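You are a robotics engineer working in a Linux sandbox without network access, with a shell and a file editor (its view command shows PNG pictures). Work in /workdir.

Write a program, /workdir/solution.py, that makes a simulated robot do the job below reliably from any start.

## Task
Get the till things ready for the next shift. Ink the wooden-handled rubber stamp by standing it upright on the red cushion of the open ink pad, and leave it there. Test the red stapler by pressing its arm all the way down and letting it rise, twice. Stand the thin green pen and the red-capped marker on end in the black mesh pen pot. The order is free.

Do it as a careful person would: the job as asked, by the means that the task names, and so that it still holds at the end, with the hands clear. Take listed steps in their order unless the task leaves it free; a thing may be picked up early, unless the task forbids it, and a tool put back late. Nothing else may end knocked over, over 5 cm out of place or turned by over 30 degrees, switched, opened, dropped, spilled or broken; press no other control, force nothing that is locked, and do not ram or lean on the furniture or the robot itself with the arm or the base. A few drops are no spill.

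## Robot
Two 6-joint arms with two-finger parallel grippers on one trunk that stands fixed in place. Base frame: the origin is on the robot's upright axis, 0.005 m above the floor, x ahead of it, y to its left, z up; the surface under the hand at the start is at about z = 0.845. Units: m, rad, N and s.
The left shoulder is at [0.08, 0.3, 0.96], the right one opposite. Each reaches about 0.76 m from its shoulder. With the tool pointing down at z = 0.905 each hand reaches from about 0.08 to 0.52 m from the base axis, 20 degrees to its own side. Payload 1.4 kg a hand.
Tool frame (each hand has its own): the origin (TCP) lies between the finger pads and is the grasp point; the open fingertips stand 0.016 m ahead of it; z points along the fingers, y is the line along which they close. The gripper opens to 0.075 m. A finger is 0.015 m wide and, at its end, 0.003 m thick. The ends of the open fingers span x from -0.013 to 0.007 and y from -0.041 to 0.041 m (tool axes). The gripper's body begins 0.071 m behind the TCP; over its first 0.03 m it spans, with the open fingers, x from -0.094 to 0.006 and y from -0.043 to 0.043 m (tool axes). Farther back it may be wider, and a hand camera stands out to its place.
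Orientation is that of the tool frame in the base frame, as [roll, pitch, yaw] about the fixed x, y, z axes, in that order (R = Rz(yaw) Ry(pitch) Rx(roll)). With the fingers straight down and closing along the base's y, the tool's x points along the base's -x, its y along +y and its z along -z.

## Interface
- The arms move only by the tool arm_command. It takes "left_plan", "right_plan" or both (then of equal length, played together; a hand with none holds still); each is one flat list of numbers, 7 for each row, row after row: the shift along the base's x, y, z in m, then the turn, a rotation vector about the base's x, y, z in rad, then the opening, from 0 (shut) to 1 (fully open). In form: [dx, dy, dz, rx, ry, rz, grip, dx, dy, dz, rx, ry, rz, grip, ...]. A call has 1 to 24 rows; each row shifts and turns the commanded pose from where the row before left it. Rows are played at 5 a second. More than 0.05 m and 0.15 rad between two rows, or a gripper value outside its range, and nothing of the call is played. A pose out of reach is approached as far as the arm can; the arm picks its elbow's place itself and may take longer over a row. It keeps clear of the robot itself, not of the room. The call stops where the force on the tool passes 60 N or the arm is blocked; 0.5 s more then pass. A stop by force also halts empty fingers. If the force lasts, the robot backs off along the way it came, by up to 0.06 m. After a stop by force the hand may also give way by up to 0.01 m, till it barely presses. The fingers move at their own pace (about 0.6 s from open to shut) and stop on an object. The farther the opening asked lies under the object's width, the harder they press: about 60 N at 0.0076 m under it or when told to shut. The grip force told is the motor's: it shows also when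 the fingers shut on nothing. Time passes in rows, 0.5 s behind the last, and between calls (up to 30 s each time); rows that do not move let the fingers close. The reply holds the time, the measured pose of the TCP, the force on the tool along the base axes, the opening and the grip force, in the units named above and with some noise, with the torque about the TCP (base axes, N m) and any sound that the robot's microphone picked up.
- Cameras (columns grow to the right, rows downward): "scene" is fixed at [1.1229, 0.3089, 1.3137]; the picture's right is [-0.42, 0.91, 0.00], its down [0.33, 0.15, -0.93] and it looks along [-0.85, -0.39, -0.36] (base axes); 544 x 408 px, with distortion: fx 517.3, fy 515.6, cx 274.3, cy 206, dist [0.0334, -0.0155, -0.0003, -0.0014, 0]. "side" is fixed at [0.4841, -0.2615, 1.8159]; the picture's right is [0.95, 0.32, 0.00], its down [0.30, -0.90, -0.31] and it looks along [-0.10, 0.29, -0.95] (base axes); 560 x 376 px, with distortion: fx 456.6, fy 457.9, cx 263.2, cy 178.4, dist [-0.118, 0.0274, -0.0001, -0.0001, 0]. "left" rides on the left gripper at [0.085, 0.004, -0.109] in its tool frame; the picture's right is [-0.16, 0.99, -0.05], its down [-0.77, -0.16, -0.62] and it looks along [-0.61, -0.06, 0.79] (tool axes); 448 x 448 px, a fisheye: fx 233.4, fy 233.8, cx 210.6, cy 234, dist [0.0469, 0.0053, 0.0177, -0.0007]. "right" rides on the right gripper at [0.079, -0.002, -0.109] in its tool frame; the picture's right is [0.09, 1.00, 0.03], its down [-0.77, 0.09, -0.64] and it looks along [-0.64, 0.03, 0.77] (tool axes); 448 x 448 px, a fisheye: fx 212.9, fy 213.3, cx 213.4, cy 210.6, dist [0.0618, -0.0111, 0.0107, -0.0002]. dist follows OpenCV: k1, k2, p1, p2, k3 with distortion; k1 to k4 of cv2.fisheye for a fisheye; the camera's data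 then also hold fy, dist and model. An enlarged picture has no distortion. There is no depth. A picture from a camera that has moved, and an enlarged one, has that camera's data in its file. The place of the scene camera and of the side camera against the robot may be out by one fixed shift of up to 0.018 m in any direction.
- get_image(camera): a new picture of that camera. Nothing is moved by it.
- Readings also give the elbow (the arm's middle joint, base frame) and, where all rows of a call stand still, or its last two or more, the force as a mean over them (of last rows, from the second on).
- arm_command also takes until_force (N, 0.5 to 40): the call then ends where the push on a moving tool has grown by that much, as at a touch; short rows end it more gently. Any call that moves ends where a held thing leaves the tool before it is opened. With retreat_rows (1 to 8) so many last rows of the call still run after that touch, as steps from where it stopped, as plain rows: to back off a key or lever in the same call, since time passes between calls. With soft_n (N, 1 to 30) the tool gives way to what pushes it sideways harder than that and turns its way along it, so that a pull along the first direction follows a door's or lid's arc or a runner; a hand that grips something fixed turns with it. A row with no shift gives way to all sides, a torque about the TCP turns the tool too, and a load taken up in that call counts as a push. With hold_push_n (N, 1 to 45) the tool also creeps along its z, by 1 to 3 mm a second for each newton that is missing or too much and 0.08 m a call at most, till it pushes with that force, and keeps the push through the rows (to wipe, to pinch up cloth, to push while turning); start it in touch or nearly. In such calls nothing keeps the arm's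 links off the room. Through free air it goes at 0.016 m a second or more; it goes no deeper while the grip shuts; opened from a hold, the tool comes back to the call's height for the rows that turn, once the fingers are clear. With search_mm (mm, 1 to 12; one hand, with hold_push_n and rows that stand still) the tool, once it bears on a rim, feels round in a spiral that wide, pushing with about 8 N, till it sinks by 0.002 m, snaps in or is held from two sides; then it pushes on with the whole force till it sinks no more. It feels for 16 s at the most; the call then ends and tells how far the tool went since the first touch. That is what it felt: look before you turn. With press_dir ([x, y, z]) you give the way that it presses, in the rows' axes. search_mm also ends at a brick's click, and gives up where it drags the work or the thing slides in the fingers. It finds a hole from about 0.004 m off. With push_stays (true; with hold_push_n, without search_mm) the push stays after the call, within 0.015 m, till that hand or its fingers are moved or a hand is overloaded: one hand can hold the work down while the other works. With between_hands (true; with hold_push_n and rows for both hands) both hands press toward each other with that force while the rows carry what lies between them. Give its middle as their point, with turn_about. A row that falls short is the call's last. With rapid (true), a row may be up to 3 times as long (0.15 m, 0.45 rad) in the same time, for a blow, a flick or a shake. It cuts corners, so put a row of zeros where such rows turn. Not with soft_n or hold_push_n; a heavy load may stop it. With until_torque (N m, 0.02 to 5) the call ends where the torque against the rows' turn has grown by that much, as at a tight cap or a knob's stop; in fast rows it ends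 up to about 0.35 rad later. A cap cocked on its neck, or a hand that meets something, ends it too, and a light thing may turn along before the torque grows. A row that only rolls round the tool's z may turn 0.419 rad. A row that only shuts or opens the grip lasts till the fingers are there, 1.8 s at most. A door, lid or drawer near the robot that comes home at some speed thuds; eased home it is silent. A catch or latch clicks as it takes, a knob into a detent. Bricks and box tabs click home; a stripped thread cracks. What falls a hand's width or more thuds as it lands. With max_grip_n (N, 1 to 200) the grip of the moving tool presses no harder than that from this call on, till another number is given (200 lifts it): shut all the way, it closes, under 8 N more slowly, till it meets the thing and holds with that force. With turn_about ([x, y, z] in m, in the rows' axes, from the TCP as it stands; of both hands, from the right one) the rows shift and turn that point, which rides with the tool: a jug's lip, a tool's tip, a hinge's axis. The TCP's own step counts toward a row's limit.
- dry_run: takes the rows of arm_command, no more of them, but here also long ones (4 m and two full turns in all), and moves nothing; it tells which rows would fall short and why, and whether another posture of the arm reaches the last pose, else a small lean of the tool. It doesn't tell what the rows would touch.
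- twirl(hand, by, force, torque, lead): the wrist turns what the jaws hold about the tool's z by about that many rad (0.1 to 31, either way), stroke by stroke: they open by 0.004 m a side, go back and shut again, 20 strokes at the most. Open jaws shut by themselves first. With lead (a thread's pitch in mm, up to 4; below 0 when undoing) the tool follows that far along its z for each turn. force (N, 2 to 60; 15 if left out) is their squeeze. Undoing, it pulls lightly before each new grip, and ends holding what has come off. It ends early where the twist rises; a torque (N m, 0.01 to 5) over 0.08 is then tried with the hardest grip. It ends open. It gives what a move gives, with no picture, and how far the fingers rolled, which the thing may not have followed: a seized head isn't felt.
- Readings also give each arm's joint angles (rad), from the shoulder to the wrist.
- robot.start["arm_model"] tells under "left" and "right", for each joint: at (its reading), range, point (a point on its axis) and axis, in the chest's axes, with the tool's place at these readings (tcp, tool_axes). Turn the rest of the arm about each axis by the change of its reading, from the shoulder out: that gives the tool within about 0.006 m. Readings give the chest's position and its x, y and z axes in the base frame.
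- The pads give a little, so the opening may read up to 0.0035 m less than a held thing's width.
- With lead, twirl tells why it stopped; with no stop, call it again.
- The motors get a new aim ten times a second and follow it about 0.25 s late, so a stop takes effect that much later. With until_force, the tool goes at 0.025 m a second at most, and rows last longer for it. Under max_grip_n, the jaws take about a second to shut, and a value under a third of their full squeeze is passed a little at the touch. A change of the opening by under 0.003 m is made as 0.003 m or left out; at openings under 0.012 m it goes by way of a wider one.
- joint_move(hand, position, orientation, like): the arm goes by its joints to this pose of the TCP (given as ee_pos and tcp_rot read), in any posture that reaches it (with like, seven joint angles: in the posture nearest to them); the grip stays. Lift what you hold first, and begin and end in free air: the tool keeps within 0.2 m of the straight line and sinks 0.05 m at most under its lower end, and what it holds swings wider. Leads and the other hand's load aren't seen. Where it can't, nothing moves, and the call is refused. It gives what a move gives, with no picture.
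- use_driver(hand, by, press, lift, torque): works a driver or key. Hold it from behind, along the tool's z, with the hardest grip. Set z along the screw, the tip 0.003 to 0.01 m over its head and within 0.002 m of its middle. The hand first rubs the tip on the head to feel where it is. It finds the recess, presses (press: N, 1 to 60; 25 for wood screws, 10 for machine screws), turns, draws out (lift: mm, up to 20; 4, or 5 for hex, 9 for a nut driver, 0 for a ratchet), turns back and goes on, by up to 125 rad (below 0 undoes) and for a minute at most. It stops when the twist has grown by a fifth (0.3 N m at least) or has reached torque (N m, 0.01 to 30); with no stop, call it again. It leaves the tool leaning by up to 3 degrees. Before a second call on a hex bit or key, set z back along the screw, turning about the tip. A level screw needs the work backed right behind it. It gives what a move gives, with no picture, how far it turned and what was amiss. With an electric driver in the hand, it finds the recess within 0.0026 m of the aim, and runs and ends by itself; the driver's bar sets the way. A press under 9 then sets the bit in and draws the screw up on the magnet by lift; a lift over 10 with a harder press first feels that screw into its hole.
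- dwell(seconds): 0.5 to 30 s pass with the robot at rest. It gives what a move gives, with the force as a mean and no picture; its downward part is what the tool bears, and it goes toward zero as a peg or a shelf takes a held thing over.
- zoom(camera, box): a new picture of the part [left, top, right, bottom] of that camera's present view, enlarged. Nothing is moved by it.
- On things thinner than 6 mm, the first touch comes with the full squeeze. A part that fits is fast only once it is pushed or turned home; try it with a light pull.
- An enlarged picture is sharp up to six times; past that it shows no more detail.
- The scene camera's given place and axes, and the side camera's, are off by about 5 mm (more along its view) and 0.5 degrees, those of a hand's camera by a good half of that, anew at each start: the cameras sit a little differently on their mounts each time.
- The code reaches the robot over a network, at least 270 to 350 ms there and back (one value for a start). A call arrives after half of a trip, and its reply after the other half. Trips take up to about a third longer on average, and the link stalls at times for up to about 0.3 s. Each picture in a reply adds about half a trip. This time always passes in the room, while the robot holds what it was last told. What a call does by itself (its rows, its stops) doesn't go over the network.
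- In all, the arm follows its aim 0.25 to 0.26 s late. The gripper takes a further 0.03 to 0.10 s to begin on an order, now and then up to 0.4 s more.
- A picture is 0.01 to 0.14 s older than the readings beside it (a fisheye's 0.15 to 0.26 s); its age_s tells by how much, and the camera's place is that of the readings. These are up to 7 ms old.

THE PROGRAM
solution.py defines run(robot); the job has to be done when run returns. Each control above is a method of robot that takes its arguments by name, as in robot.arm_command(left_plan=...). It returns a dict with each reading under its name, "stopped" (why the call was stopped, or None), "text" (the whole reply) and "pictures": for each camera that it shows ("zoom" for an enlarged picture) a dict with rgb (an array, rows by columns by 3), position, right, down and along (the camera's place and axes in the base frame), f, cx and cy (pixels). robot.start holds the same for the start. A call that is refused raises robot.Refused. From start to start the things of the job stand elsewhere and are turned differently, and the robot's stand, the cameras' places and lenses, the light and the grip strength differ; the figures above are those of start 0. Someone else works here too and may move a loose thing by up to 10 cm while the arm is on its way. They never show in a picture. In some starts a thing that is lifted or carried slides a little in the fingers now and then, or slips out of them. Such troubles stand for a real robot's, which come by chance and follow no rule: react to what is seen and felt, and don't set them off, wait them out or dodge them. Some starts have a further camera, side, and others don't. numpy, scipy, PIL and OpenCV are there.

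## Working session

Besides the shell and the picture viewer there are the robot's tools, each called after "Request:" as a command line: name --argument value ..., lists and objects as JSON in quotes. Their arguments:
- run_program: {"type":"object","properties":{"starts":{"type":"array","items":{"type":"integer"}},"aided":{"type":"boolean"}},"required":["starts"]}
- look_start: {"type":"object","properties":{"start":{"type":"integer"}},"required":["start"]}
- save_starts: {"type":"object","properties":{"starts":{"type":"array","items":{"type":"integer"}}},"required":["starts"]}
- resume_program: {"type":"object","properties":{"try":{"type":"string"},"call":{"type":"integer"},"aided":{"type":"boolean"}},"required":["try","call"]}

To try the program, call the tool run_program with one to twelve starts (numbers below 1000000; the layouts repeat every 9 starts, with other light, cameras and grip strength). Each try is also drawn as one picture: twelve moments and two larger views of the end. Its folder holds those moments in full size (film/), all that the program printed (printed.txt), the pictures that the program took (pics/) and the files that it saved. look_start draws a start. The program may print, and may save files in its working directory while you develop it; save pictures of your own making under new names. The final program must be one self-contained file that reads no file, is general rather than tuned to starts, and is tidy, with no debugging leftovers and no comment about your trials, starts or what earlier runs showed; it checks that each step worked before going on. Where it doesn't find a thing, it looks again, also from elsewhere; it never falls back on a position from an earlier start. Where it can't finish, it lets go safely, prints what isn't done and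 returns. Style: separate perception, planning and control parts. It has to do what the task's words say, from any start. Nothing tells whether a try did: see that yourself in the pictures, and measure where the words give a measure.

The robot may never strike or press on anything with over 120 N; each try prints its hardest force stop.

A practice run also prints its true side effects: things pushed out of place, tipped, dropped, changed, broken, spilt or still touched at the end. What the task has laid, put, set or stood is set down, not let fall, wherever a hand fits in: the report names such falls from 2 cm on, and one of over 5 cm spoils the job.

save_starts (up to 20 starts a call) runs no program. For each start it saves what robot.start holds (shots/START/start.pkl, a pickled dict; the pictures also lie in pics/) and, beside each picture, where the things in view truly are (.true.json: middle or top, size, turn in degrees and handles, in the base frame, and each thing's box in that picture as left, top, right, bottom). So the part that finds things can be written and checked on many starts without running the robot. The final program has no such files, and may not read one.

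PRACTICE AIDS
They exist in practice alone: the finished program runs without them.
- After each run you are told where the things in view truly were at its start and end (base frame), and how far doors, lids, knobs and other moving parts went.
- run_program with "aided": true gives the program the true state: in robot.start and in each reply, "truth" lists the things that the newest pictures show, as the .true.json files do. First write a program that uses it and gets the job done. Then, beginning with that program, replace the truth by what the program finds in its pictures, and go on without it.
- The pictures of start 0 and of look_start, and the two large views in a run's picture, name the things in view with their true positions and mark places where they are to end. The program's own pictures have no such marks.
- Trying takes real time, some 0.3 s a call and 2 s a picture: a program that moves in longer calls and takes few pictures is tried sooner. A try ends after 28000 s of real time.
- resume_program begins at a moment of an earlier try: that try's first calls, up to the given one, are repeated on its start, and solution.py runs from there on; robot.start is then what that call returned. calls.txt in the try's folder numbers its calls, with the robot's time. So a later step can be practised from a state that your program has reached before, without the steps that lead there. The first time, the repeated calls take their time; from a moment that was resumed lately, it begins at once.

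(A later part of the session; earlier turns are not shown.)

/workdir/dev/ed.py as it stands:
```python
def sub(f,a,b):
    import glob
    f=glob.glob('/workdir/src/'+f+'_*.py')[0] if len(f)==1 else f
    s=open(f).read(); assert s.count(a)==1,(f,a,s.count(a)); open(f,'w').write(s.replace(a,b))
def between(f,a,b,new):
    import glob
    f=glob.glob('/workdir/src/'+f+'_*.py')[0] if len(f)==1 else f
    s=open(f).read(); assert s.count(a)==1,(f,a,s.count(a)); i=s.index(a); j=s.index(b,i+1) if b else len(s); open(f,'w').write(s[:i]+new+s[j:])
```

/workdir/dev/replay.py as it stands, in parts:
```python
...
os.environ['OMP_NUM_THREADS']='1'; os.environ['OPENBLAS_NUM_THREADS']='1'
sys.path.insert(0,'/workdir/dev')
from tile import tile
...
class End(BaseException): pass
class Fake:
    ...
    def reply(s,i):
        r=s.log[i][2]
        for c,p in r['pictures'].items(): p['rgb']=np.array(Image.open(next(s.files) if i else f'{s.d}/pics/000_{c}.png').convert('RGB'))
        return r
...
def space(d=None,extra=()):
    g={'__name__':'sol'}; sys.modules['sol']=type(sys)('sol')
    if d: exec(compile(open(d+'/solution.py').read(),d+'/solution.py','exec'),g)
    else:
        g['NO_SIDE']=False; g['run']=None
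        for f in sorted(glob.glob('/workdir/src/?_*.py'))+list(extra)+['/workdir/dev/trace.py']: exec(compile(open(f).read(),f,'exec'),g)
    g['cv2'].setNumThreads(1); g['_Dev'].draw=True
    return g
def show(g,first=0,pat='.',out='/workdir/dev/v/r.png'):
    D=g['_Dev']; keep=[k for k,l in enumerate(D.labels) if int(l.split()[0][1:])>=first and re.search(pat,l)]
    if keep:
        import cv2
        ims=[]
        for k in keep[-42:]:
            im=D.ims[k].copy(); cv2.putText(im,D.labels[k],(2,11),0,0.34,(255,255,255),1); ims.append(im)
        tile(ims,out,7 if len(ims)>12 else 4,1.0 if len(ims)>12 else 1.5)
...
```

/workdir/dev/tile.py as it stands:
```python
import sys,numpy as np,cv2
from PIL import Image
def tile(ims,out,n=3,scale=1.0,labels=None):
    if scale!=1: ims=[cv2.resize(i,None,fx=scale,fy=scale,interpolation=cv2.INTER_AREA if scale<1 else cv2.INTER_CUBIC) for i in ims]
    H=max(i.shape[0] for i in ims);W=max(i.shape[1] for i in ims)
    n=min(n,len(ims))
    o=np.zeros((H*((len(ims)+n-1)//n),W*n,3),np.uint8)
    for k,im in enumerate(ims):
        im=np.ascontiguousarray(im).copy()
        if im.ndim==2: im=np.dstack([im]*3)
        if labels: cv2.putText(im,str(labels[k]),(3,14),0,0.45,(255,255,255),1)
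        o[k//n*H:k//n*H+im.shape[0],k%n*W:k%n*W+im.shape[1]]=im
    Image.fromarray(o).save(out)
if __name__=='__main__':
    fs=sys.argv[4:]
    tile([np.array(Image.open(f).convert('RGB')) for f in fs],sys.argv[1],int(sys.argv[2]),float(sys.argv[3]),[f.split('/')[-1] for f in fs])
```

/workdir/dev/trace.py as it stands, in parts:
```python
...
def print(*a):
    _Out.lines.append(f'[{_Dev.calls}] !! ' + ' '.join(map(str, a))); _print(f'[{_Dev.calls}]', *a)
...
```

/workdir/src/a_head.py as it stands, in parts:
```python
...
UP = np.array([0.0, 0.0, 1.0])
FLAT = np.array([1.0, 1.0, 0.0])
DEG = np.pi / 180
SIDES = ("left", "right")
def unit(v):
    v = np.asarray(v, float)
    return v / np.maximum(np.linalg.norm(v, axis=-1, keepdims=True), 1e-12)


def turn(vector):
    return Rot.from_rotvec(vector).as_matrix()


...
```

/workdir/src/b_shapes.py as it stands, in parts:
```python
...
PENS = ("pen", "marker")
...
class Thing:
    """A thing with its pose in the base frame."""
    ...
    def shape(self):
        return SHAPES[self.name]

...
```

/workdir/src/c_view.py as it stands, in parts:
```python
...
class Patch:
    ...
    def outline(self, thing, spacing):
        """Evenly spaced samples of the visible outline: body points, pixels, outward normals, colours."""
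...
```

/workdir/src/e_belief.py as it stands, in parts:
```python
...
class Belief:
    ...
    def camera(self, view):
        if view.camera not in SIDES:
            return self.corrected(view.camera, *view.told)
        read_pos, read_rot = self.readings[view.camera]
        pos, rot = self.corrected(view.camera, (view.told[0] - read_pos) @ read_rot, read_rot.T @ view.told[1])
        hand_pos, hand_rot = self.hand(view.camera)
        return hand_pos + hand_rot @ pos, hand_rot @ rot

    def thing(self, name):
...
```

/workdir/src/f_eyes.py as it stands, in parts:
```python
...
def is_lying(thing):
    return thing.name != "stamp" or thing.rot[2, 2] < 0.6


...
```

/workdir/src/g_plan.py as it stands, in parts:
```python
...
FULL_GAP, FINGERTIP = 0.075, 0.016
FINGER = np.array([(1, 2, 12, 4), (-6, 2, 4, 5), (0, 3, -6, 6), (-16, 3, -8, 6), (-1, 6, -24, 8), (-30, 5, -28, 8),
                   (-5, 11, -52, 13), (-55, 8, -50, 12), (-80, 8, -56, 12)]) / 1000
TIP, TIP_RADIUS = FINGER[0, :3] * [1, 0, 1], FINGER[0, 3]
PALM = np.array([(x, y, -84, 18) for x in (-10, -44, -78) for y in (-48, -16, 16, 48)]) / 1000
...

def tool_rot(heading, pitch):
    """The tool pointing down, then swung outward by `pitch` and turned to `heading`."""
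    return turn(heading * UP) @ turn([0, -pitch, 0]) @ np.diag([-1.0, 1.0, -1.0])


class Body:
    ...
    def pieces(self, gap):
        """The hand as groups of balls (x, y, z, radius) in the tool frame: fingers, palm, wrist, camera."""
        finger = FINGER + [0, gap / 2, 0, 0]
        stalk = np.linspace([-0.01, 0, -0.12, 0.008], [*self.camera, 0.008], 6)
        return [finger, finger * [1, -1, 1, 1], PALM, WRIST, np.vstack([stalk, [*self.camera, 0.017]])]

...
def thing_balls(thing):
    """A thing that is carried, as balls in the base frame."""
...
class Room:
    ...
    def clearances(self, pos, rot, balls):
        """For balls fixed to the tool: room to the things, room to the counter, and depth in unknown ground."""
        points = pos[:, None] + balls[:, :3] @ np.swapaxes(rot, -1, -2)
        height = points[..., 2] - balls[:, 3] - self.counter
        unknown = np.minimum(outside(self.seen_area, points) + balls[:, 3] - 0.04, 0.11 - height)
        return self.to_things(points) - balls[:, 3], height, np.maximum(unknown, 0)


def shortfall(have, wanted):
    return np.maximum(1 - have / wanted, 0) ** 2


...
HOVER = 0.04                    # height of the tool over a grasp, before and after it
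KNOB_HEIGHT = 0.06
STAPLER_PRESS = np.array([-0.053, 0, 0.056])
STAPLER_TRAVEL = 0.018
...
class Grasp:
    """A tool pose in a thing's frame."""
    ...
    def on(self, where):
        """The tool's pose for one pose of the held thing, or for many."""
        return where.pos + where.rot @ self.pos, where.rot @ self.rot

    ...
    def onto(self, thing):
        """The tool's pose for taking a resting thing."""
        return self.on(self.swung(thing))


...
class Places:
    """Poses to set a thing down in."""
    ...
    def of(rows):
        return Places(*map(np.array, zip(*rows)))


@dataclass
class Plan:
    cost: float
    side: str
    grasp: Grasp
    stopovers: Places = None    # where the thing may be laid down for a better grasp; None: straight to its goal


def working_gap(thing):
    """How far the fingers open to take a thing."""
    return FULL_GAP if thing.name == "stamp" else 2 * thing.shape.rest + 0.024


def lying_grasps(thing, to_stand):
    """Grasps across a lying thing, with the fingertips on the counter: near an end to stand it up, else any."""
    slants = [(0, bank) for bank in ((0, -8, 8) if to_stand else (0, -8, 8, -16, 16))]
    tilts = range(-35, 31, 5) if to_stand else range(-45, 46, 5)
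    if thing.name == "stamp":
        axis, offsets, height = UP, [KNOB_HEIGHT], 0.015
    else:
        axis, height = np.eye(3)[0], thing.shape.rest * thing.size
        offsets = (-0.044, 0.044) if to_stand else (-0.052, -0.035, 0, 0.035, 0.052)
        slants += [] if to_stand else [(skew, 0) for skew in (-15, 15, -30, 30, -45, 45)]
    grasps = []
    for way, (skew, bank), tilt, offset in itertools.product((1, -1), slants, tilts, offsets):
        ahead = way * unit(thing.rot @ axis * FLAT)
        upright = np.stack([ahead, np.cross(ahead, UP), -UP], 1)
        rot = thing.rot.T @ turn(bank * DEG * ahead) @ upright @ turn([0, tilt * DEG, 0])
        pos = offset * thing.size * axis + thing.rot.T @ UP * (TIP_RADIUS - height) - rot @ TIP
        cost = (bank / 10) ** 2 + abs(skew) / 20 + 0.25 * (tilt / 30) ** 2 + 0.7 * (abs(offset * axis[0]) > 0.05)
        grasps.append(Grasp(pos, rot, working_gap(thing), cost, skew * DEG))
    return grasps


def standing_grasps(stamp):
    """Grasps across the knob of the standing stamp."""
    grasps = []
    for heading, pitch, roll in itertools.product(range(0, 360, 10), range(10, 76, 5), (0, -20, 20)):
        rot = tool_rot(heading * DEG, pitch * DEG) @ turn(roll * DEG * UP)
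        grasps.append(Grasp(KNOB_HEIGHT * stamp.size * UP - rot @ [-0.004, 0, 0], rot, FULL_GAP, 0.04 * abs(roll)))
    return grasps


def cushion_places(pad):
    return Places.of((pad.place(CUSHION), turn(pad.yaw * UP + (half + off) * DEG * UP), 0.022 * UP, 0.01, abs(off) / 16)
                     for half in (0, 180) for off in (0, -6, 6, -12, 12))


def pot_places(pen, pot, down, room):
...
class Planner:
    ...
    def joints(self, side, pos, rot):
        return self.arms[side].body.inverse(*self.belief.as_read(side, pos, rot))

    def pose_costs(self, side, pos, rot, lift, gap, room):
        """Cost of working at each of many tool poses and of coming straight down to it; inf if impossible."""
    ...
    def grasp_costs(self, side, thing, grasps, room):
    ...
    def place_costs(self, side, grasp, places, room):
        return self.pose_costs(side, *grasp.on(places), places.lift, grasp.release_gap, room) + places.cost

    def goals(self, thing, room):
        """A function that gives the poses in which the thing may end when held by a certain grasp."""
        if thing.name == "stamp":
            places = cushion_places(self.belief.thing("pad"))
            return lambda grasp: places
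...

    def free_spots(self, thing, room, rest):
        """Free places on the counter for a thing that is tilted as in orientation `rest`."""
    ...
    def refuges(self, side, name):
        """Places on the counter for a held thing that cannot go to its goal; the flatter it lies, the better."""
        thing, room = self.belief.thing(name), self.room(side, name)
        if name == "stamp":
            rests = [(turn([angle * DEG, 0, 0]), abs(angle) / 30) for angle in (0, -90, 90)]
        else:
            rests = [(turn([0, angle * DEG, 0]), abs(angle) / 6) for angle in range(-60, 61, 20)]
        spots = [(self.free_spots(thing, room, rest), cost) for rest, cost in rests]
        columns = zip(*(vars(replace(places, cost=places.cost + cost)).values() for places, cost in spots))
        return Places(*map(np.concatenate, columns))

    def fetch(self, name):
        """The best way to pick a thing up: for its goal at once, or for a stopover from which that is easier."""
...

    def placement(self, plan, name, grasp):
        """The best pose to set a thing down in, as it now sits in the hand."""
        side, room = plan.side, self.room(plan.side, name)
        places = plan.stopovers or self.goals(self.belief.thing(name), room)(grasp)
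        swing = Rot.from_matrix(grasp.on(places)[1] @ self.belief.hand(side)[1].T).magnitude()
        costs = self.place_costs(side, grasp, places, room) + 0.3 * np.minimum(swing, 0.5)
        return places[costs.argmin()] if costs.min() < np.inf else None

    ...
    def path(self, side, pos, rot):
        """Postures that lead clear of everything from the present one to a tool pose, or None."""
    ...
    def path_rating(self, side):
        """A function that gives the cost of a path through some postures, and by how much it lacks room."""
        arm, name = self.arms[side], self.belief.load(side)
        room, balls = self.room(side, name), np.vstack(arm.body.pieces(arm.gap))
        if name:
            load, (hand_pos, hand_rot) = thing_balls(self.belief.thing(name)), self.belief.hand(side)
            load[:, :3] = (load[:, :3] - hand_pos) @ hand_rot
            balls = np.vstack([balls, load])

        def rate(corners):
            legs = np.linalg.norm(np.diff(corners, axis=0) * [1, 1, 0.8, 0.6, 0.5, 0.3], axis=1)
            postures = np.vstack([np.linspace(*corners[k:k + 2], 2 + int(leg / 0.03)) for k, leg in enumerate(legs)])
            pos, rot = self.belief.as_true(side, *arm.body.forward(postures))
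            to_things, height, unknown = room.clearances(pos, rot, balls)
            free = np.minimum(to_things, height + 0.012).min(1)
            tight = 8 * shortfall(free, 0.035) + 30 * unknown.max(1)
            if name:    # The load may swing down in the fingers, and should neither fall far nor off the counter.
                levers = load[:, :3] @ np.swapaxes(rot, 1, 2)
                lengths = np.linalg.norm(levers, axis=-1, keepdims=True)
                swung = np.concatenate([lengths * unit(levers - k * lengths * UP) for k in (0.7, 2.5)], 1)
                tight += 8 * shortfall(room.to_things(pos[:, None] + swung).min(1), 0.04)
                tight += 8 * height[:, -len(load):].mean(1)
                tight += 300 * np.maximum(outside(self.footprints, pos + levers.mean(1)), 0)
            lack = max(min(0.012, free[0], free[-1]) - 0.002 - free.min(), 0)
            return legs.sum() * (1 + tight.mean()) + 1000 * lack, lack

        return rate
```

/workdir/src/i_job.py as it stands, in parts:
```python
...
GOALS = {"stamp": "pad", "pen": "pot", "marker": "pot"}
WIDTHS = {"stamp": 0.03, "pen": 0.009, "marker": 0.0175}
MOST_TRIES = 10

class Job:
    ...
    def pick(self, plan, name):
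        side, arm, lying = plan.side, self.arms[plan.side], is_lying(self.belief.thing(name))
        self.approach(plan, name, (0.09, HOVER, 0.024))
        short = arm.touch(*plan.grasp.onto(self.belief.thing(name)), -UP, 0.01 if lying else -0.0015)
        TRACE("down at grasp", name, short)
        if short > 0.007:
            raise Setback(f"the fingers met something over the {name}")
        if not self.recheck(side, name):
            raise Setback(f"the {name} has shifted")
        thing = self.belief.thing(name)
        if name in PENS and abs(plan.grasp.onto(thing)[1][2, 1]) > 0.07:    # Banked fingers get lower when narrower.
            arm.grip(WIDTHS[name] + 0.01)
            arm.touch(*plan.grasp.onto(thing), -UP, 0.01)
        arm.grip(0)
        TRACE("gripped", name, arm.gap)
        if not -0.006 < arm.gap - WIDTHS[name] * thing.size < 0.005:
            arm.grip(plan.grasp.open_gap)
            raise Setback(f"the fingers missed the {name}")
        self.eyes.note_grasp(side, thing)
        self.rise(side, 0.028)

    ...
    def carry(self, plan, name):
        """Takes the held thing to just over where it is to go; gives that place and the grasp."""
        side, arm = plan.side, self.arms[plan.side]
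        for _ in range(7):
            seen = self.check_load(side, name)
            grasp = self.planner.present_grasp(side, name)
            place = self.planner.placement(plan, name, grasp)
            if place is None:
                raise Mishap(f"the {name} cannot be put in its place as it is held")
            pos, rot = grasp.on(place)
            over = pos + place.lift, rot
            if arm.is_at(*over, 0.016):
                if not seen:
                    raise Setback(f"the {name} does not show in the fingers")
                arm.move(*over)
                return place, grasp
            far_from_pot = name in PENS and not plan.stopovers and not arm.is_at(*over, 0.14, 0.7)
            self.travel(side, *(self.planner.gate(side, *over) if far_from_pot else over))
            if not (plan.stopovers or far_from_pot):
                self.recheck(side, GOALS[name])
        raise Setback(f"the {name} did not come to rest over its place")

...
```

Request:
run_program --starts '[33,34,35,36,37,38]' --aided true

```text
start 33: the program ran to its end; ended at 174 s after 63 calls; force stops 0; side effects: stamp tipped; stamp was dropped, not set down; rubber stamp was let fall 7 cm into its place; picture: runs/017_start33/film.png
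truly, at the start (base frame, m): rubber stamp middle [0.677, 0.038, 0.882], turned -76.0 degrees; ink pad top [0.577, 0.198, 0.857], turned -105.0 degrees; pen middle [0.51, -0.029, 0.848], turned -106.0 degrees; pen pot middle [0.673, -0.171, 0.894], turned -80.0 degrees; stapler arm middle [0.504, 0.09, 0.886], turned to -0.0 degrees (shut 0.0, open 9.0); marker pen middle [0.515, -0.161, 0.852], turned 4.0 degrees; stapled receipt bundle middle [0.532, -0.454, 0.858], turned -91.0 degrees; ink pad middle [0.612, 0.189, 0.851], turned -105.0 degrees; front blue clip middle [0.422, -0.525, 0.898], turned to 160.0 degrees (shut 0.0, open 160.0); stapler middle [0.502, 0.09, 0.86], turned -1.0 degrees; clear plastic box middle [0.534, -0.521, 0.884], turned -88.0 degrees; back blue clip middle [0.645, -0.516, 0.898], turned to 160.0 degrees (shut 0.0, open 160.0)
truly, at the end (base frame, m): rubber stamp middle [0.592, 0.052, 0.858], turned -98.0 degrees; ink pad top [0.577, 0.198, 0.857], turned -105.0 degrees; pen middle [0.51, -0.029, 0.848], turned -106.0 degrees; pen pot middle [0.673, -0.171, 0.894], turned -80.0 degrees; stapler arm middle [0.504, 0.09, 0.886], turned to -0.0 degrees (shut 0.0, open 9.0); marker pen middle [0.515, -0.161, 0.852], turned 4.0 degrees; front blue clip middle [0.422, -0.525, 0.898], turned to 160.0 degrees (shut 0.0, open 160.0); stapled receipt bundle middle [0.532, -0.454, 0.858], turned -91.0 degrees; clear plastic box middle [0.534, -0.521, 0.884], turned -88.0 degrees; ink pad middle [0.612, 0.189, 0.851], turned -105.0 degrees; stapler middle [0.502, 0.09, 0.86], turned -1.0 degrees; back blue clip middle [0.645, -0.516, 0.898], turned to 160.0 degrees (shut 0.0, open 160.0)
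truly, parts that move: stapler arm turns from 0 (shut) to 9 (open) degrees: -0 at the start, -0 to -0 on the way, -0 at the end; front blue clip turns from 0 (shut) to 160 (open) degrees: 160 at the start, 160 to 160 on the way, 160 at the end; back blue clip turns from 0 (shut) to 160 (open) degrees: 160 at the start, 160 to 160 on the way, 160 at the end; printer feed button slides from 0 (shut) to 3 (open) mm: -0 at the start, -0 to -0 on the way, -0 at the end
[30] TEST DROP stamp [0.668 0.033 0.897] [-0.22  0.97 -0.1 ]
[32] Setback in standing the stamp on the ink pad: test drop
[42] Setback in standing the stamp on the ink pad: no hand gets at the stamp
[49] Setback in standing the stamp on the ink pad: no hand gets at the stamp
[56] Setback in standing the stamp on the ink pad: no hand gets at the stamp
[63] Not done: pressing the stapler twice; standing the stamp on the ink pad; standing the pen in the pot; standing the marker in the pot.
[63] cpu 204 calls 63 robot time 174.1

start 34: the program ran to its end; ended at 203 s after 89 calls; force stops 0; side effects: stamp tipped; stamp was dropped, not set down; rubber stamp was let fall 7 cm into its place; picture: runs/017_start34/film.png
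truly, at the start (base frame, m): rubber stamp middle [0.665, 0.028, 0.899], turned -105.0 degrees; ink pad top [0.569, 0.185, 0.874], turned -72.0 degrees; pen middle [0.519, -0.059, 0.865], turned -92.0 degrees; pen pot middle [0.665, -0.194, 0.908], turned -81.0 degrees; stapler arm middle [0.473, 0.056, 0.9], turned to -0.0 degrees (shut 0.0, open 9.0); marker pen middle [0.526, -0.182, 0.869], turned -5.0 degrees; ink pad middle [0.604, 0.196, 0.868], turned -72.0 degrees; stapler middle [0.472, 0.055, 0.875], turned 62.0 degrees; front blue clip middle [0.524, -0.507, 0.915], turned to 160.0 degrees (shut 0.0, open 160.0); stapled receipt bundle middle [0.652, -0.479, 0.875], turned -112.0 degrees; clear plastic box middle [0.629, -0.543, 0.901], turned -109.0 degrees; back blue clip middle [0.735, -0.579, 0.915], turned to 160.0 degrees (shut 0.0, open 160.0)
truly, at the end (base frame, m): rubber stamp middle [0.597, 0.117, 0.888], turned 95.0 degrees; ink pad top [0.569, 0.185, 0.874], turned -72.0 degrees; pen middle [0.519, -0.059, 0.865], turned -92.0 degrees; pen pot middle [0.665, -0.194, 0.908], turned -81.0 degrees; stapler arm middle [0.473, 0.056, 0.9], turned to -0.0 degrees (shut 0.0, open 9.0); marker pen middle [0.526, -0.182, 0.869], turned -5.0 degrees; front blue clip middle [0.524, -0.507, 0.915], turned to 160.0 degrees (shut 0.0, open 160.0); ink pad middle [0.604, 0.196, 0.868], turned -72.0 degrees; stapler middle [0.472, 0.055, 0.875], turned 62.0 degrees; stapled receipt bundle middle [0.652, -0.479, 0.875], turned -112.0 degrees; clear plastic box middle [0.629, -0.543, 0.901], turned -109.0 degrees
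truly, parts that move: stapler arm turns from 0 (shut) to 9 (open) degrees: -0 at the start, -0 to -0 on the way, -0 at the end; front blue clip turns from 0 (shut) to 160 (open) degrees: 160 at the start, 160 to 160 on the way, 160 at the end; back blue clip turns from 0 (shut) to 160 (open) degrees: 160 at the start, 160 to 160 on the way, 160 at the end; printer feed button slides from 0 (shut) to 3 (open) mm: -0 at the start, -0 to -0 on the way, -0 at the end
[30] TEST DROP stamp [0.627 0.087 0.897] [0.11 0.99 0.01]
[32] Setback in standing the stamp on the ink pad: test drop
[64] TEST DROP stamp [0.592 0.153 0.931] [-0.27  0.96 -0.08]
[66] Setback in standing the stamp on the ink pad: test drop
[75] Setback in standing the stamp on the ink pad: no hand gets at the stamp
[82] Setback in standing the stamp on the ink pad: no hand gets at the stamp
[89] Not done: pressing the stapler twice; standing the stamp on the ink pad; standing the pen in the pot; standing the marker in the pot.
[89] cpu 134 calls 89 robot time 203.3

start 35: the program ran to its end; ended at 166 s after 64 calls; force stops 0; side effects: stamp tipped; stamp was dropped, not set down; rubber stamp was let fall 9 cm into its place; picture: runs/017_start35/film.png
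truly, at the start (base frame, m): rubber stamp middle [0.596, -0.013, 0.887], turned -101.0 degrees; ink pad top [0.551, 0.132, 0.862], turned -78.0 degrees; pen middle [0.449, -0.062, 0.853], turned -106.0 degrees; pen pot middle [0.586, -0.205, 0.899], turned -100.0 degrees; stapler arm middle [0.41, 0.058, 0.887], turned to -0.0 degrees (shut 0.0, open 9.0); marker pen middle [0.442, -0.191, 0.858], turned 1.0 degrees; stapled receipt bundle middle [0.418, -0.497, 0.864], turned -54.0 degrees; stapler middle [0.409, 0.057, 0.864], turned 37.0 degrees; back blue clip middle [0.547, -0.48, 0.903], turned to 160.0 degrees (shut 0.0, open 160.0); ink pad middle [0.586, 0.139, 0.856], turned -78.0 degrees; clear plastic box middle [0.46, -0.55, 0.889], turned -51.0 degrees; front blue clip middle [0.372, -0.62, 0.903], turned to 160.0 degrees (shut 0.0, open 160.0); voucher card middle [0.72, -0.17, 0.849], turned -80.0 degrees
truly, at the end (base frame, m): rubber stamp middle [0.596, 0.155, 0.872], turned 91.0 degrees; ink pad top [0.56, 0.134, 0.862], turned -76.0 degrees; pen middle [0.449, -0.062, 0.853], turned -106.0 degrees; pen pot middle [0.586, -0.205, 0.899], turned -100.0 degrees; stapler arm middle [0.41, 0.058, 0.887], turned to -0.0 degrees (shut 0.0, open 9.0); marker pen middle [0.442, -0.191, 0.858], turned 1.0 degrees; stapled receipt bundle middle [0.418, -0.497, 0.864], turned -54.0 degrees; back blue clip middle [0.547, -0.48, 0.903], turned to 160.0 degrees (shut 0.0, open 160.0); clear plastic box middle [0.46, -0.55, 0.889], turned -51.0 degrees; stapler middle [0.409, 0.057, 0.864], turned 37.0 degrees; front blue clip middle [0.372, -0.62, 0.903], turned to 160.0 degrees (shut 0.0, open 160.0); ink pad middle [0.595, 0.142, 0.856], turned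 -76.0 degrees; voucher card middle [0.72, -0.17, 0.849], turned -80.0 degrees
truly, parts that move: stapler arm turns from 0 (shut) to 9 (open) degrees: -0 at the start, -0 to -0 on the way, -0 at the end; back blue clip turns from 0 (shut) to 160 (open) degrees: 160 at the start, 160 to 160 on the way, 160 at the end; front blue clip turns from 0 (shut) to 160 (open) degrees: 160 at the start, 160 to 160 on the way, 160 at the end; printer feed button slides from 0 (shut) to 3 (open) mm: -0 at the start, -0 to -0 on the way, -0 at the end; printer lid turns from 0 (shut) to 95 (open) degrees: -0 at the start, -0 to -0 on the way, -0 at the end
[32] TEST DROP stamp [0.59  0.102 0.938] [-0.11  0.99  0.09]
[34] Setback in standing the stamp on the ink pad: test drop
[43] Setback in standing the stamp on the ink pad: no hand gets at the stamp
[50] Setback in standing the stamp on the ink pad: no hand gets at the stamp
[57] Setback in standing the stamp on the ink pad: no hand gets at the stamp
[64] Not done: pressing the stapler twice; standing the stamp on the ink pad; standing the pen in the pot; standing the marker in the pot.
[64] cpu 111 calls 64 robot time 165.8

start 36: the program ran to its end; ended at 168 s after 65 calls; force stops 0; side effects: stamp tipped; rubber stamp was let fall 4 cm into its place; picture: runs/017_start36/film.png
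truly, at the start (base frame, m): rubber stamp middle [0.62, 0.058, 0.884], turned -76.0 degrees; ink pad top [0.53, 0.216, 0.859], turned -105.0 degrees; pen middle [0.455, -0.028, 0.85], turned -82.0 degrees; pen pot middle [0.613, -0.167, 0.894], turned -99.0 degrees; stapler arm middle [0.42, 0.125, 0.889], turned to -0.0 degrees (shut 0.0, open 9.0); marker pen middle [0.447, -0.15, 0.854], turned -22.0 degrees; front blue clip middle [0.378, -0.41, 0.9], turned to 160.0 degrees (shut 0.0, open 160.0); ink pad middle [0.565, 0.207, 0.853], turned -105.0 degrees; stapler middle [0.419, 0.125, 0.862], turned -21.0 degrees; stapled receipt bundle middle [0.505, -0.442, 0.86], turned -138.0 degrees; clear plastic box middle [0.457, -0.489, 0.886], turned -135.0 degrees; back blue clip middle [0.536, -0.568, 0.9], turned to 160.0 degrees (shut 0.0, open 160.0); binder clip middle [0.735, 0.024, 0.86], turned -10.0 degrees
truly, at the end (base frame, m): rubber stamp middle [0.52, 0.144, 0.864], turned -112.0 degrees; ink pad top [0.531, 0.218, 0.859], turned -105.0 degrees; pen middle [0.455, -0.028, 0.85], turned -82.0 degrees; pen pot middle [0.613, -0.167, 0.894], turned -99.0 degrees; stapler arm middle [0.42, 0.125, 0.889], turned to -0.0 degrees (shut 0.0, open 9.0); marker pen middle [0.447, -0.15, 0.854], turned -22.0 degrees; front blue clip middle [0.378, -0.41, 0.9], turned to 160.0 degrees (shut 0.0, open 160.0); clear plastic box middle [0.457, -0.489, 0.886], turned -135.0 degrees; stapled receipt bundle middle [0.505, -0.442, 0.86], turned -138.0 degrees; ink pad middle [0.565, 0.209, 0.853], turned -105.0 degrees; stapler middle [0.419, 0.125, 0.862], turned -21.0 degrees; back blue clip middle [0.536, -0.568, 0.9], turned to 160.0 degrees (shut 0.0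, open 160.0)
truly, parts that move: stapler arm turns from 0 (shut) to 9 (open) degrees: -0 at the start, -0 to -0 on the way, -0 at the end; front blue clip turns from 0 (shut) to 160 (open) degrees: 160 at the start, 160 to 160 on the way, 160 at the end; back blue clip turns from 0 (shut) to 160 (open) degrees: 160 at the start, 160 to 160 on the way, 160 at the end; printer feed button slides from 0 (shut) to 3 (open) mm: -0 at the start, -0 to -0 on the way, -0 at the end
[33] TEST DROP stamp [0.578 0.145 0.89 ] [ 0.09  1.   -0.04]
[35] Setback in standing the stamp on the ink pad: test drop
[44] Setback in standing the stamp on the ink pad: no hand gets at the stamp
[51] Setback in standing the stamp on the ink pad: no hand gets at the stamp
[58] Setback in standing the stamp on the ink pad: no hand gets at the stamp
[65] Not done: pressing the stapler twice; standing the stamp on the ink pad; standing the pen in the pot; standing the marker in the pot.
[65] cpu 103 calls 65 robot time 167.9

start 37: the program ran to its end; ended at 168 s after 61 calls; force stops 0; side effects: stamp tipped; stamp was dropped, not set down; rubber stamp was let fall 6 cm into its place; picture: runs/017_start37/film.png
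truly, at the start (base frame, m): rubber stamp middle [0.652, 0.029, 0.893], turned -93.0 degrees; ink pad top [0.572, 0.156, 0.868], turned -70.0 degrees; pen middle [0.52, -0.081, 0.859], turned -97.0 degrees; pen pot middle [0.681, -0.198, 0.904], turned -97.0 degrees; stapler arm middle [0.455, 0.0, 0.896], turned to -0.0 degrees (shut 0.0, open 9.0); marker pen middle [0.501, -0.207, 0.863], turned 24.0 degrees; front blue clip middle [0.507, -0.502, 0.909], turned to 160.0 degrees (shut 0.0, open 160.0); ink pad middle [0.606, 0.168, 0.862], turned -70.0 degrees; stapled receipt bundle middle [0.633, -0.466, 0.869], turned -107.0 degrees; stapler middle [0.454, -0.002, 0.87], turned 65.0 degrees; clear plastic box middle [0.615, -0.53, 0.895], turned -104.0 degrees; back blue clip middle [0.723, -0.558, 0.909], turned to 160.0 degrees (shut 0.0, open 160.0); place mat middle [0.727, 0.596, 0.855], its own corners [[0.547, 0.805, 0.856], [0.606, 0.366, 0.857], [0.901, 0.394, 0.856], [0.842, 0.832, 0.858]], 100% lying open
truly, at the end (base frame, m): rubber stamp middle [0.646, 0.169, 0.877], turned -72.0 degrees; ink pad top [0.572, 0.156, 0.868], turned -70.0 degrees; pen middle [0.52, -0.081, 0.859], turned -97.0 degrees; pen pot middle [0.681, -0.198, 0.904], turned -97.0 degrees; stapler arm middle [0.455, 0.0, 0.896], turned to -0.0 degrees (shut 0.0, open 9.0); marker pen middle [0.501, -0.207, 0.863], turned 24.0 degrees; front blue clip middle [0.507, -0.502, 0.909], turned to 160.0 degrees (shut 0.0, open 160.0); ink pad middle [0.606, 0.168, 0.862], turned -70.0 degrees; stapled receipt bundle middle [0.633, -0.466, 0.869], turned -107.0 degrees; clear plastic box middle [0.615, -0.53, 0.895], turned -104.0 degrees; stapler middle [0.454, -0.002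, 0.87], turned 65.0 degrees
truly, parts that move: stapler arm turns from 0 (shut) to 9 (open) degrees: -0 at the start, -0 to -0 on the way, -0 at the end; front blue clip turns from 0 (shut) to 160 (open) degrees: 160 at the start, 160 to 160 on the way, 160 at the end; back blue clip turns from 0 (shut) to 160 (open) degrees: 160 at the start, 160 to 160 on the way, 160 at the end; printer feed button slides from 0 (shut) to 3 (open) mm: -0 at the start, -0 to -0 on the way, -0 at the end
[29] TEST DROP stamp [0.578 0.148 0.9  ] [-0.31  0.95  0.02]
[31] Setback in standing the stamp on the ink pad: test drop
[40] Setback in standing the stamp on the ink pad: no hand gets at the stamp
[47] Setback in standing the stamp on the ink pad: no hand gets at the stamp
[54] Setback in standing the stamp on the ink pad: no hand gets at the stamp
[61] Not done: pressing the stapler twice; standing the stamp on the ink pad; standing the pen in the pot; standing the marker in the pot.
[61] cpu 149 calls 61 robot time 168.2

start 38: the program ran to its end; ended at 207 s after 93 calls; force stops 0; side effects: stamp tipped; stamp was dropped, not set down; rubber stamp was let fall 6 cm into its place; picture: runs/017_start38/film.png
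truly, at the start (base frame, m): rubber stamp middle [0.653, 0.047, 0.879], turned -83.0 degrees; ink pad top [0.556, 0.188, 0.854], turned -79.0 degrees; pen middle [0.53, -0.048, 0.845], turned -88.0 degrees; pen pot middle [0.671, -0.162, 0.889], turned -70.0 degrees; stapler arm middle [0.456, 0.092, 0.883], turned to -0.0 degrees (shut 0.0, open 9.0); marker pen middle [0.514, -0.182, 0.849], turned 12.0 degrees; front blue clip middle [0.453, -0.479, 0.895], turned to 160.0 degrees (shut 0.0, open 160.0); ink pad middle [0.591, 0.195, 0.848], turned -79.0 degrees; stapler middle [0.455, 0.092, 0.857], turned -8.0 degrees; stapled receipt bundle middle [0.584, -0.467, 0.856], turned -119.0 degrees; clear plastic box middle [0.554, -0.527, 0.881], turned -116.0 degrees; back blue clip middle [0.655, -0.575, 0.895], turned to 160.0 degrees (shut 0.0, open 160.0)
truly, at the end (base frame, m): rubber stamp middle [0.678, 0.086, 0.856], turned -151.0 degrees; ink pad top [0.556, 0.188, 0.855], turned -79.0 degrees; pen middle [0.53, -0.048, 0.845], turned -88.0 degrees; pen pot middle [0.671, -0.162, 0.889], turned -70.0 degrees; stapler arm middle [0.456, 0.092, 0.883], turned to -0.0 degrees (shut 0.0, open 9.0); marker pen middle [0.514, -0.182, 0.849], turned 12.0 degrees; front blue clip middle [0.453, -0.479, 0.895], turned to 160.0 degrees (shut 0.0, open 160.0); ink pad middle [0.591, 0.195, 0.849], turned -79.0 degrees; stapled receipt bundle middle [0.584, -0.467, 0.856], turned -119.0 degrees; stapler middle [0.455, 0.092, 0.857], turned -8.0 degrees; clear plastic box middle [0.554, -0.527, 0.881], turned -116.0 degrees; back blue clip middle [0.655, -0.575, 0.895], turned to 160.0 degrees (shut 0.0, open 160.0)
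truly, parts that move: stapler arm turns from 0 (shut) to 9 (open) degrees: -0 at the start, -0 to -0 on the way, -0 at the end; front blue clip turns from 0 (shut) to 160 (open) degrees: 160 at the start, 160 to 160 on the way, 160 at the end; back blue clip turns from 0 (shut) to 160 (open) degrees: 160 at the start, 160 to 160 on the way, 160 at the end; printer feed button slides from 0 (shut) to 3 (open) mm: -0 at the start, -0 to -0 on the way, -0 at the end
[29] TEST DROP stamp [0.647 0.06  0.867] [-0.07  1.    0.07]
[31] Setback in standing the stamp on the ink pad: test drop
[68] TEST DROP stamp [0.615 0.126 0.897] [-0.07  1.    0.02]
[70] Setback in standing the stamp on the ink pad: test drop
[79] Setback in standing the stamp on the ink pad: no hand gets at the stamp
[86] Setback in standing the stamp on the ink pad: no hand gets at the stamp
[93] Not done: pressing the stapler twice; standing the stamp on the ink pad; standing the pen in the pot; standing the marker in the pot.
[93] cpu 183 calls 93 robot time 207.3
```

```bash
cd /workdir; cat > dev/state.py <<'EOF'
"""state.py RUN call: saves the belief, arms and footprints at the first plan made from that call on."""
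import sys; sys.path.insert(0,'/workdir/dev')
from replay import *
import io,contextlib
def save(d,call):
    g=space(d); g['_draw']=lambda *a,**k:None; fetch=g['Planner'].fetch
    def f(self,name):
        if g['_Dev'].calls>=call:
            B=self.belief
            pickle.dump(dict(belief={k:v for k,v in vars(B).items() if k!='wrist_axes'},foot=self.footprints,arms={s:{k:getattr(a,k) for k in('joints','opening','pos','rot','gap')} for s,a in self.arms.items()},T=g['_Dev'].T),open(f'{d}/state{call}.pkl','wb')); raise End()
        return fetch(self,name)
    g['Planner'].fetch=f
    try:
        with contextlib.redirect_stdout(io.StringIO()): g['run'](Fake(d))
    except End: pass
def load(g,d,call):
    s=pickle.load(open(f'{d}/state{call}.pkl','rb')); job=g['Job'](Fake(d)); vars(job.belief).update(s['belief']); job.planner.footprints=s['foot']
    for k,a in job.arms.items(): vars(a).update(s['arms'][k])
    return job
if __name__=='__main__': save(sys.argv[1],int(sys.argv[2]))
EOF
printf "runs/017_start33 42\nruns/017_start34 75\nruns/017_start35 43\nruns/017_start36 44\nruns/017_start37 40\nruns/017_start38 79\n" > dev/tipped.txt; timeout 560 xargs -P 2 -L 1 python dev/state.py < dev/tipped.txt
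cat > dev/tip.py <<'EOF'
import sys; sys.path.insert(0,'/workdir/dev')
from state import *
g=space(); g['TRACE']=lambda *a:None; ims=[]
for line in open('/workdir/dev/tipped.txt'):
    d,c=line.split(); job=load(g,d,int(c)); P=job.planner; th=job.belief.thing('stamp')
    print(d,th.pos,'axis',th.rot[:,2],'x',th.rot[:,0],'h',(th.pos[2]-job.belief.counter).round(3),end=' ')
    for side in('left','right'):
        room=P.room(side,'stamp'); G=g['lying_grasps'](th,True); goals=P.goals(th,room)
        print(side,np.isfinite(P.grasp_costs(side,th,g['lying_grasps'](th,False),room)).sum(),sum(np.isfinite(P.place_costs(side,x,goals(x),room).min()) for x in G),end=' ')
    p=P.fetch('stamp'); print('spots',len(P.free_spots(th,room,th.rot).cost),p and (round(p.cost,2),p.side,bool(p.stopovers)))
    if len(sys.argv)>1:
        f=Fake(d); last={}
        for i in range(1,int(c)+1):
            for k,pic in f.reply(i)['pictures'].items(): last[k]=pic
        v=g['View']('scene',last['scene']); v.pos,v.rot=job.belief.camera(v); big=g['replace'](th); 
        pa=g['Patch'](v,th.middle,0.15,0.0008); im=np.ascontiguousarray((pa.rgb.clip(0,1)**0.7*255).astype(np.uint8))
        for q in pa.outline(th,0.005)[1]: g['cv2'].circle(im,tuple(np.rint(q).astype(int).tolist()),1,(0,255,255),-1)
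        ims.append(im)
if ims: tile(ims,'/workdir/dev/v/r.png',3,1.0)
EOF
python dev/tip.py draw
```

```text
runs/017_start33 [0.634 0.05  0.861] axis [-0.991  0.131  0.025] x [-0.131 -0.991 -0.019] h 0.013 left 0 12 right 0 0 spots 1319 None
runs/017_start34 [0.598 0.149 0.911] axis [ 0.061 -0.853 -0.519] x [-0.023  0.518 -0.855] h 0.049 left 0 0 right 0 0 spots 1929 None
runs/017_start35 [0.56  0.151 0.88 ] axis [ 0.988  0.007 -0.152] x [-0.012  0.999 -0.03 ] h 0.028 left 0 4 right 0 4 spots 1272 None
runs/017_start36 [0.558 0.126 0.874] axis [-0.893  0.421 -0.161] x [-0.369 -0.888 -0.274] h 0.025 left 0 6 right 0 0 spots 1841 None
runs/017_start37 [0.614 0.155 0.882] axis [ 0.95   0.311 -0.005] x [-0.311  0.95  -0.003] h 0.022 left 0 9 right 0 9 spots 1656 None
runs/017_start38 [0.66  0.122 0.865] axis [ 0.466 -0.884  0.025] x [0.884 0.466 0.007] h 0.016 left 0 12 right 0 5 spots 2005 None
```

View /workdir/dev/v/r.png

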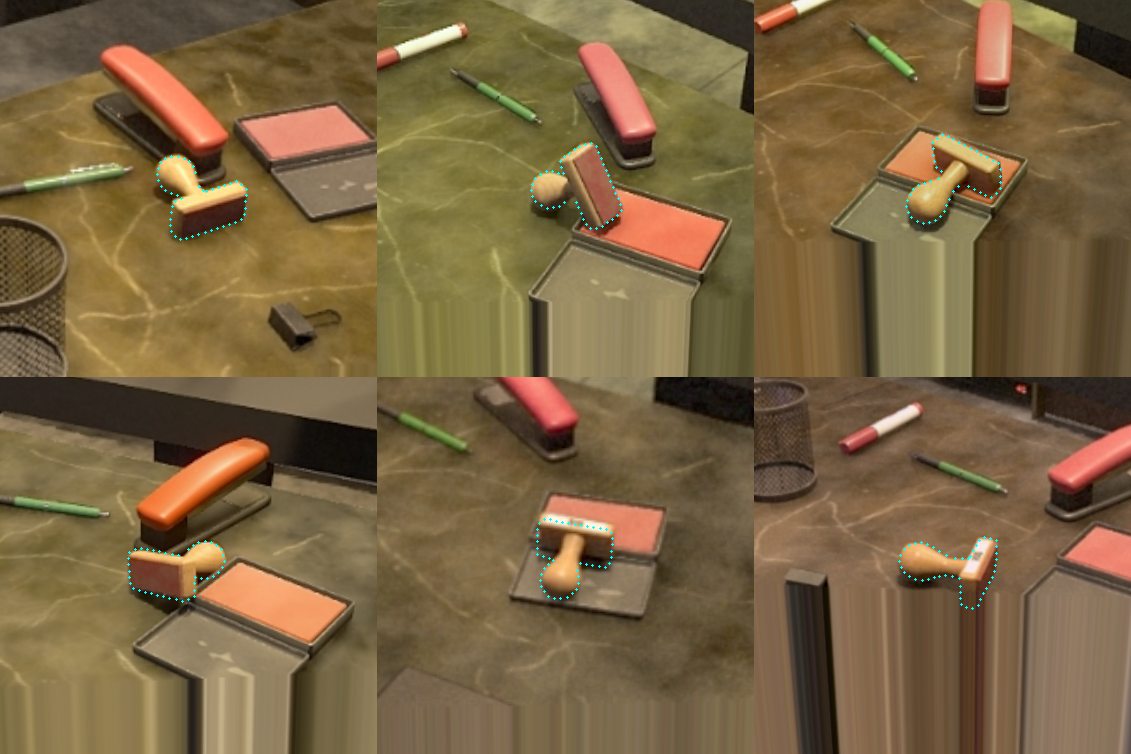

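```bash
cd /workdir/dev; cat > p.py <<'EOF'
from ed import *
between('g','def working_gap','def cushion_places','''def working_gap(thing):
    """How far the fingers open to take a thing."""
    return WIDTHS[thing.name] + 0.025 if is_lying(thing) else FULL_GAP


def pen_grasps(pen, to_stand):
    """Grasps across a lying pen, with the fingertips on the counter: near an end to stand it up, else any."""
    slants, tilts, offsets = [(0, bank) for bank in (0, -8, 8)], range(-35, 31, 5), (-0.044, 0.044)
    if not to_stand:
        slants += [(0, -16), (0, 16)] + [(skew, 0) for skew in (-15, 15, -30, 30, -45, 45)]
        tilts, offsets = range(-45, 46, 5), (-0.052, -0.035, 0, 0.035, 0.052)
    grasps, depth = [], pen.rot.T @ UP * (TIP_RADIUS - pen.shape.rest * pen.size)
    for way, (skew, bank), tilt, offset in itertools.product((1, -1), slants, tilts, offsets):
        ahead = way * unit(pen.rot[:, 0] * FLAT)
        upright = np.stack([ahead, np.cross(ahead, UP), -UP], 1)
        rot = pen.rot.T @ turn(bank * DEG * ahead) @ upright @ turn([0, tilt * DEG, 0])
        cost = (bank / 10) ** 2 + abs(skew) / 20 + 0.25 * (tilt / 30) ** 2 + 0.7 * (abs(offset) > 0.05)
        grasps.append(Grasp(depth + [offset * pen.size, 0, 0] - rot @ TIP, rot, working_gap(pen), cost, skew * DEG))
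    return grasps


def knob_grasps(stamp):
    """Grasps across the stamp's knob that keep the fingers off its block and off the ground."""
    lying, knob, gap = is_lying(stamp), KNOB_HEIGHT * stamp.size * UP, working_gap(stamp)
    pitches = range(-135, 136, 10) if lying else range(10, 76, 5)
    block = thing_balls(Thing(stamp.name, np.zeros(3), np.eye(3), stamp.size))[:-1, None]
    grasps, shut, spread_out = [], np.vstack(fingers(WIDTHS["stamp"])), np.vstack(fingers(gap))
    for heading, pitch, roll in itertools.product(range(0, 360, 10), pitches, (0, -20, 20)):
        rot = tool_rot(heading * DEG, pitch * DEG) @ turn(roll * DEG * UP)
        pos = knob - rot @ ([-0.001, 0, 0.006] if lying else [-0.004, 0, 0])
        to_block = np.linalg.norm(pos + shut[:, :3] @ rot.T - block[..., :3], axis=-1) - shut[:, 3] - block[..., 3]
        over_knob = (pos - knob + spread_out[:, :3] @ rot.T) @ stamp.rot[2] - spread_out[:, 3]
        if not lying or (to_block.min() > 0.002 and over_knob.min() > -0.015):
            grasps.append(Grasp(pos, rot, gap, 0.04 * abs(roll)))
    return grasps


def grasps_for(thing, to_stand=True):
    return knob_grasps(thing) if thing.name == "stamp" else pen_grasps(thing, to_stand)


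''')
sub('g','''def tool_rot(heading''','''def fingers(gap):
    """Both fingers as balls (x, y, z, radius) in the tool frame."""
    finger = FINGER + [0, gap / 2, 0, 0]
    return finger, finger * [1, -1, 1, 1]


def tool_rot(heading''')
sub('g','''        """The hand as groups of balls (x, y, z, radius) in the tool frame: fingers, palm, wrist, camera."""
        finger = FINGER + [0, gap / 2, 0, 0]
''','''        """The hand as groups of balls in the tool frame: fingers, palm, wrist, camera."""
''')
sub('g','''[finger, finger * [1, -1, 1, 1], PALM''','''[*fingers(gap), PALM''')
sub('i','''WIDTHS = {"stamp": 0.03, "pen": 0.009, "marker": 0.0175}
''','')
sub('g','''KNOB_HEIGHT = 0.06
''','''DETOUR = 1.5                    # cost of setting a thing down on the way to take it anew
WIDTHS = {"stamp": 0.03, "pen": 0.009, "marker": 0.0175}
KNOB_HEIGHT = 0.06
''')
sub('g','''        return Places(*map(np.array, zip(*rows)))
''','''        return Places(*map(np.array, zip(*rows)))

    @staticmethod
    def join(groups):
        return Places(*map(np.concatenate, zip(*(vars(group).values() for group in groups))))

    def dearer(self, extra):
        return replace(self, cost=self.cost + extra)
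''')
between('g','''        spots = [(self.free_spots(thing, room, rest), cost)''','    def placement','''        return Places.join(self.free_spots(thing, room, rest).dearer(cost) for rest, cost in rests)

    def stopovers(self, thing, rest):
        """For each way round, the best places to set a thing down in orientation `rest` and take it on to its goal."""
        spots = self.free_spots(thing, self.room("right", thing.name), rest)
        onward, grasps = np.full(len(spots.cost), np.inf), grasps_for(replace(thing, rot=rest))
        for side in SIDES:
            room = self.room(side, thing.name)
            goals = self.goals(thing, room)
            rated = [(grasp.cost + self.place_costs(side, grasp, goals(grasp), room).min(), grasp)
                     for grasp in grasps if grasp.cost < 0.35]
            for cost, grasp in sorted((pair for pair in rated if pair[0] < np.inf), key=lambda pair: pair[0])[:40]:
                again = self.pose_costs(side, *grasp.on(spots), HOVER * UP, grasp.gap, room)
                onward = np.minimum(onward, cost + again)
        spots = spots.dearer(onward)[np.argsort(onward + spots.cost)]
        ways = np.unique(spots.rot, axis=0, return_inverse=True)[1].ravel()
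        return spots[[k for way in set(ways) for k in np.flatnonzero(ways == way)[:30]]]

    def fetch(self, name):
        """The best way to pick a thing up: for its goal at once, or for a stopover from which that is easier."""
        thing, plans = self.belief.thing(name), []
        rooms, grasps = {side: self.room(side, name) for side in SIDES}, grasps_for(thing)
        for side, room in rooms.items():
            goals = self.goals(thing, room)
            plans += [Plan(cost + self.place_costs(side, grasp, goals(grasp), room).min(), side, grasp)
                      for grasp, cost in zip(grasps, self.grasp_costs(side, thing, grasps, room)) if cost < np.inf]
        if all(plan.cost > DETOUR for plan in plans):
            rolls = (0, -90, 90) if name == "stamp" and is_lying(thing) else (0,)
            spots = Places.join(self.stopovers(thing, turn([roll * DEG, 0, 0])) for roll in rolls)
            grasps = grasps_for(thing, to_stand=False)
            for side, room in rooms.items():
                costs = self.grasp_costs(side, thing, grasps, room)
                for k in np.argsort(costs)[:min(np.isfinite(costs).sum(), 80)]:
                    onward = self.place_costs(side, grasps[k], spots, room).min(initial=np.inf)
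                    plans.append(Plan(DETOUR + costs[k] + onward, side, grasps[k], spots))
        return min((plan for plan in plans if plan.cost < np.inf), key=lambda plan: plan.cost, default=None)

''')
sub('g','''        room, balls = self.room(side, name), np.vstack(arm.body.pieces(arm.gap))
''','''        room, balls = self.room(side, name), np.vstack(arm.body.pieces(arm.gap))
        berth, fall_cost = (0.018, 40) if name == "stamp" else (0.035, 8)
''')
sub('g','''shortfall(free, 0.035) + 30''','''shortfall(free, berth) + 30''')
sub('g','''swung).min(1), 0.04)
                tight += 8 * height''','''swung).min(1), berth + 0.005)
                tight += fall_cost * height''')
sub('i','''        side, arm, lying = plan.side, self.arms[plan.side], is_lying(self.belief.thing(name))
''','''        side, arm = plan.side, self.arms[plan.side]
''')
sub('i','''0.01 if lying else -0.0015''','''0.01 if name in PENS else -0.0015''')
sub('/workdir/dev/tip.py',"""G=g['lying_grasps'](th,True)""","""G=g['grasps_for'](th)""")
sub('/workdir/dev/tip.py',"""g['lying_grasps'](th,False)""","G")
sub('/workdir/dev/tip.py',"""    p=P.fetch('stamp'); print('spots',""","""    import time; t0=time.time(); p=P.fetch('stamp'); print(round(time.time()-t0),'s spots',""")
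EOF
python p.py; cd ..; python dev/tip.py | cut -c1-17,100-
```

```text
runs/017_start33 eft 0 18 right 0 1 1 s spots 1319 None
runs/017_start34 eft 0 27 right 0 0 1 s spots 1929 None
runs/017_start35 eft 0 11 right 0 7 2 s spots 1272 None
runs/017_start36 eft 0 9 right 0 1 2 s spots 1841 None
runs/017_start37 eft 0 18 right 0 11 2 s spots 1656 None
runs/017_start38  0 18 right 0 3 2 s spots 2005 None
```

```bash
cd /workdir; cat > dev/e1.py <<'EOF'
import sys; sys.path.insert(0,'/workdir/dev')
from state import *
g=space(); g['TRACE']=lambda *a:None
for line in open('/workdir/dev/tipped.txt'):
    d,c=line.split(); job=load(g,d,int(c)); P=job.planner; th=job.belief.thing('stamp'); side='left'
    room=P.room(side,'stamp'); G=g['grasps_for'](th)
    pos,rot=map(np.array,zip(*(x.onto(th) for x in G)))
    m=np.min([P.joints(side,pos+k*0.04*g['UP'],rot)[1] for k in(0,1)],0); ok=m>0.03
    balls=np.vstack(job.arms[side].body.pieces(G[0].gap)); tips=balls[:,2]>-0.015
    a,h,u=room.clearances(pos[ok],rot[ok],balls)
    print(d,len(G),ok.sum(),(a+0.006*tips).min(1).max(initial=-1),np.where(tips,1,h+0.004).min(1).max(initial=-1),[(t.name,t.pos.round(2)) for t in room.things][:9])
EOF
python dev/e1.py
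```

```text
runs/017_start33 142 48 -0.018320675690342424 0.03534458619684422 [('pad', array([0.58, 0.2 , 0.85])), ('stapler', array([0.51, 0.09, 0.85])), ('pot', array([ 0.68, -0.17,  0.85])), ('marker', array([ 0.52, -0.16,  0.86])), ('pen', array([ 0.52, -0.03,  0.85]))]
runs/017_start34 105 0 -1.0 -1.0 [('pad', array([0.57, 0.18, 0.86])), ('stapler', array([0.48, 0.06, 0.86])), ('pot', array([ 0.67, -0.19,  0.86])), ('marker', array([ 0.53, -0.18,  0.87])), ('pen', array([ 0.52, -0.06,  0.87]))]
runs/017_start35 128 6 0.004580402802586066 0.03807035700875183 [('pad', array([0.56, 0.13, 0.85])), ('stapler', array([0.42, 0.06, 0.85])), ('pot', array([ 0.59, -0.2 ,  0.85])), ('marker', array([ 0.44, -0.19,  0.86])), ('pen', array([ 0.45, -0.06,  0.86]))]
runs/017_start36 121 62 -0.0026355783673067505 0.04010945230560281 [('pad', array([0.53, 0.22, 0.85])), ('stapler', array([0.43, 0.12, 0.85])), ('pot', array([ 0.61, -0.17,  0.85])), ('marker', array([ 0.45, -0.15,  0.86])), ('pen', array([ 0.46, -0.03,  0.85]))]
runs/017_start37 135 5 0.008203560651057491 0.036509109989132815 [('pad', array([0.58, 0.16, 0.86])), ('stapler', array([0.46, 0.  , 0.86])), ('pot', array([ 0.68, -0.2 ,  0.86])), ('marker', array([ 0.5 , -0.2 ,  0.87])), ('pen', array([ 0.53, -0.08,  0.86]))]
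runs/017_start38 137 1 -0.00243394761198654 0.017058010557774003 [('pad', array([0.56, 0.19, 0.85])), ('stapler', array([0.46, 0.09, 0.85])), ('pot', array([ 0.67, -0.16,  0.85])), ('marker', array([ 0.51, -0.18,  0.86])), ('pen', array([ 0.53, -0.04,  0.85]))]
```

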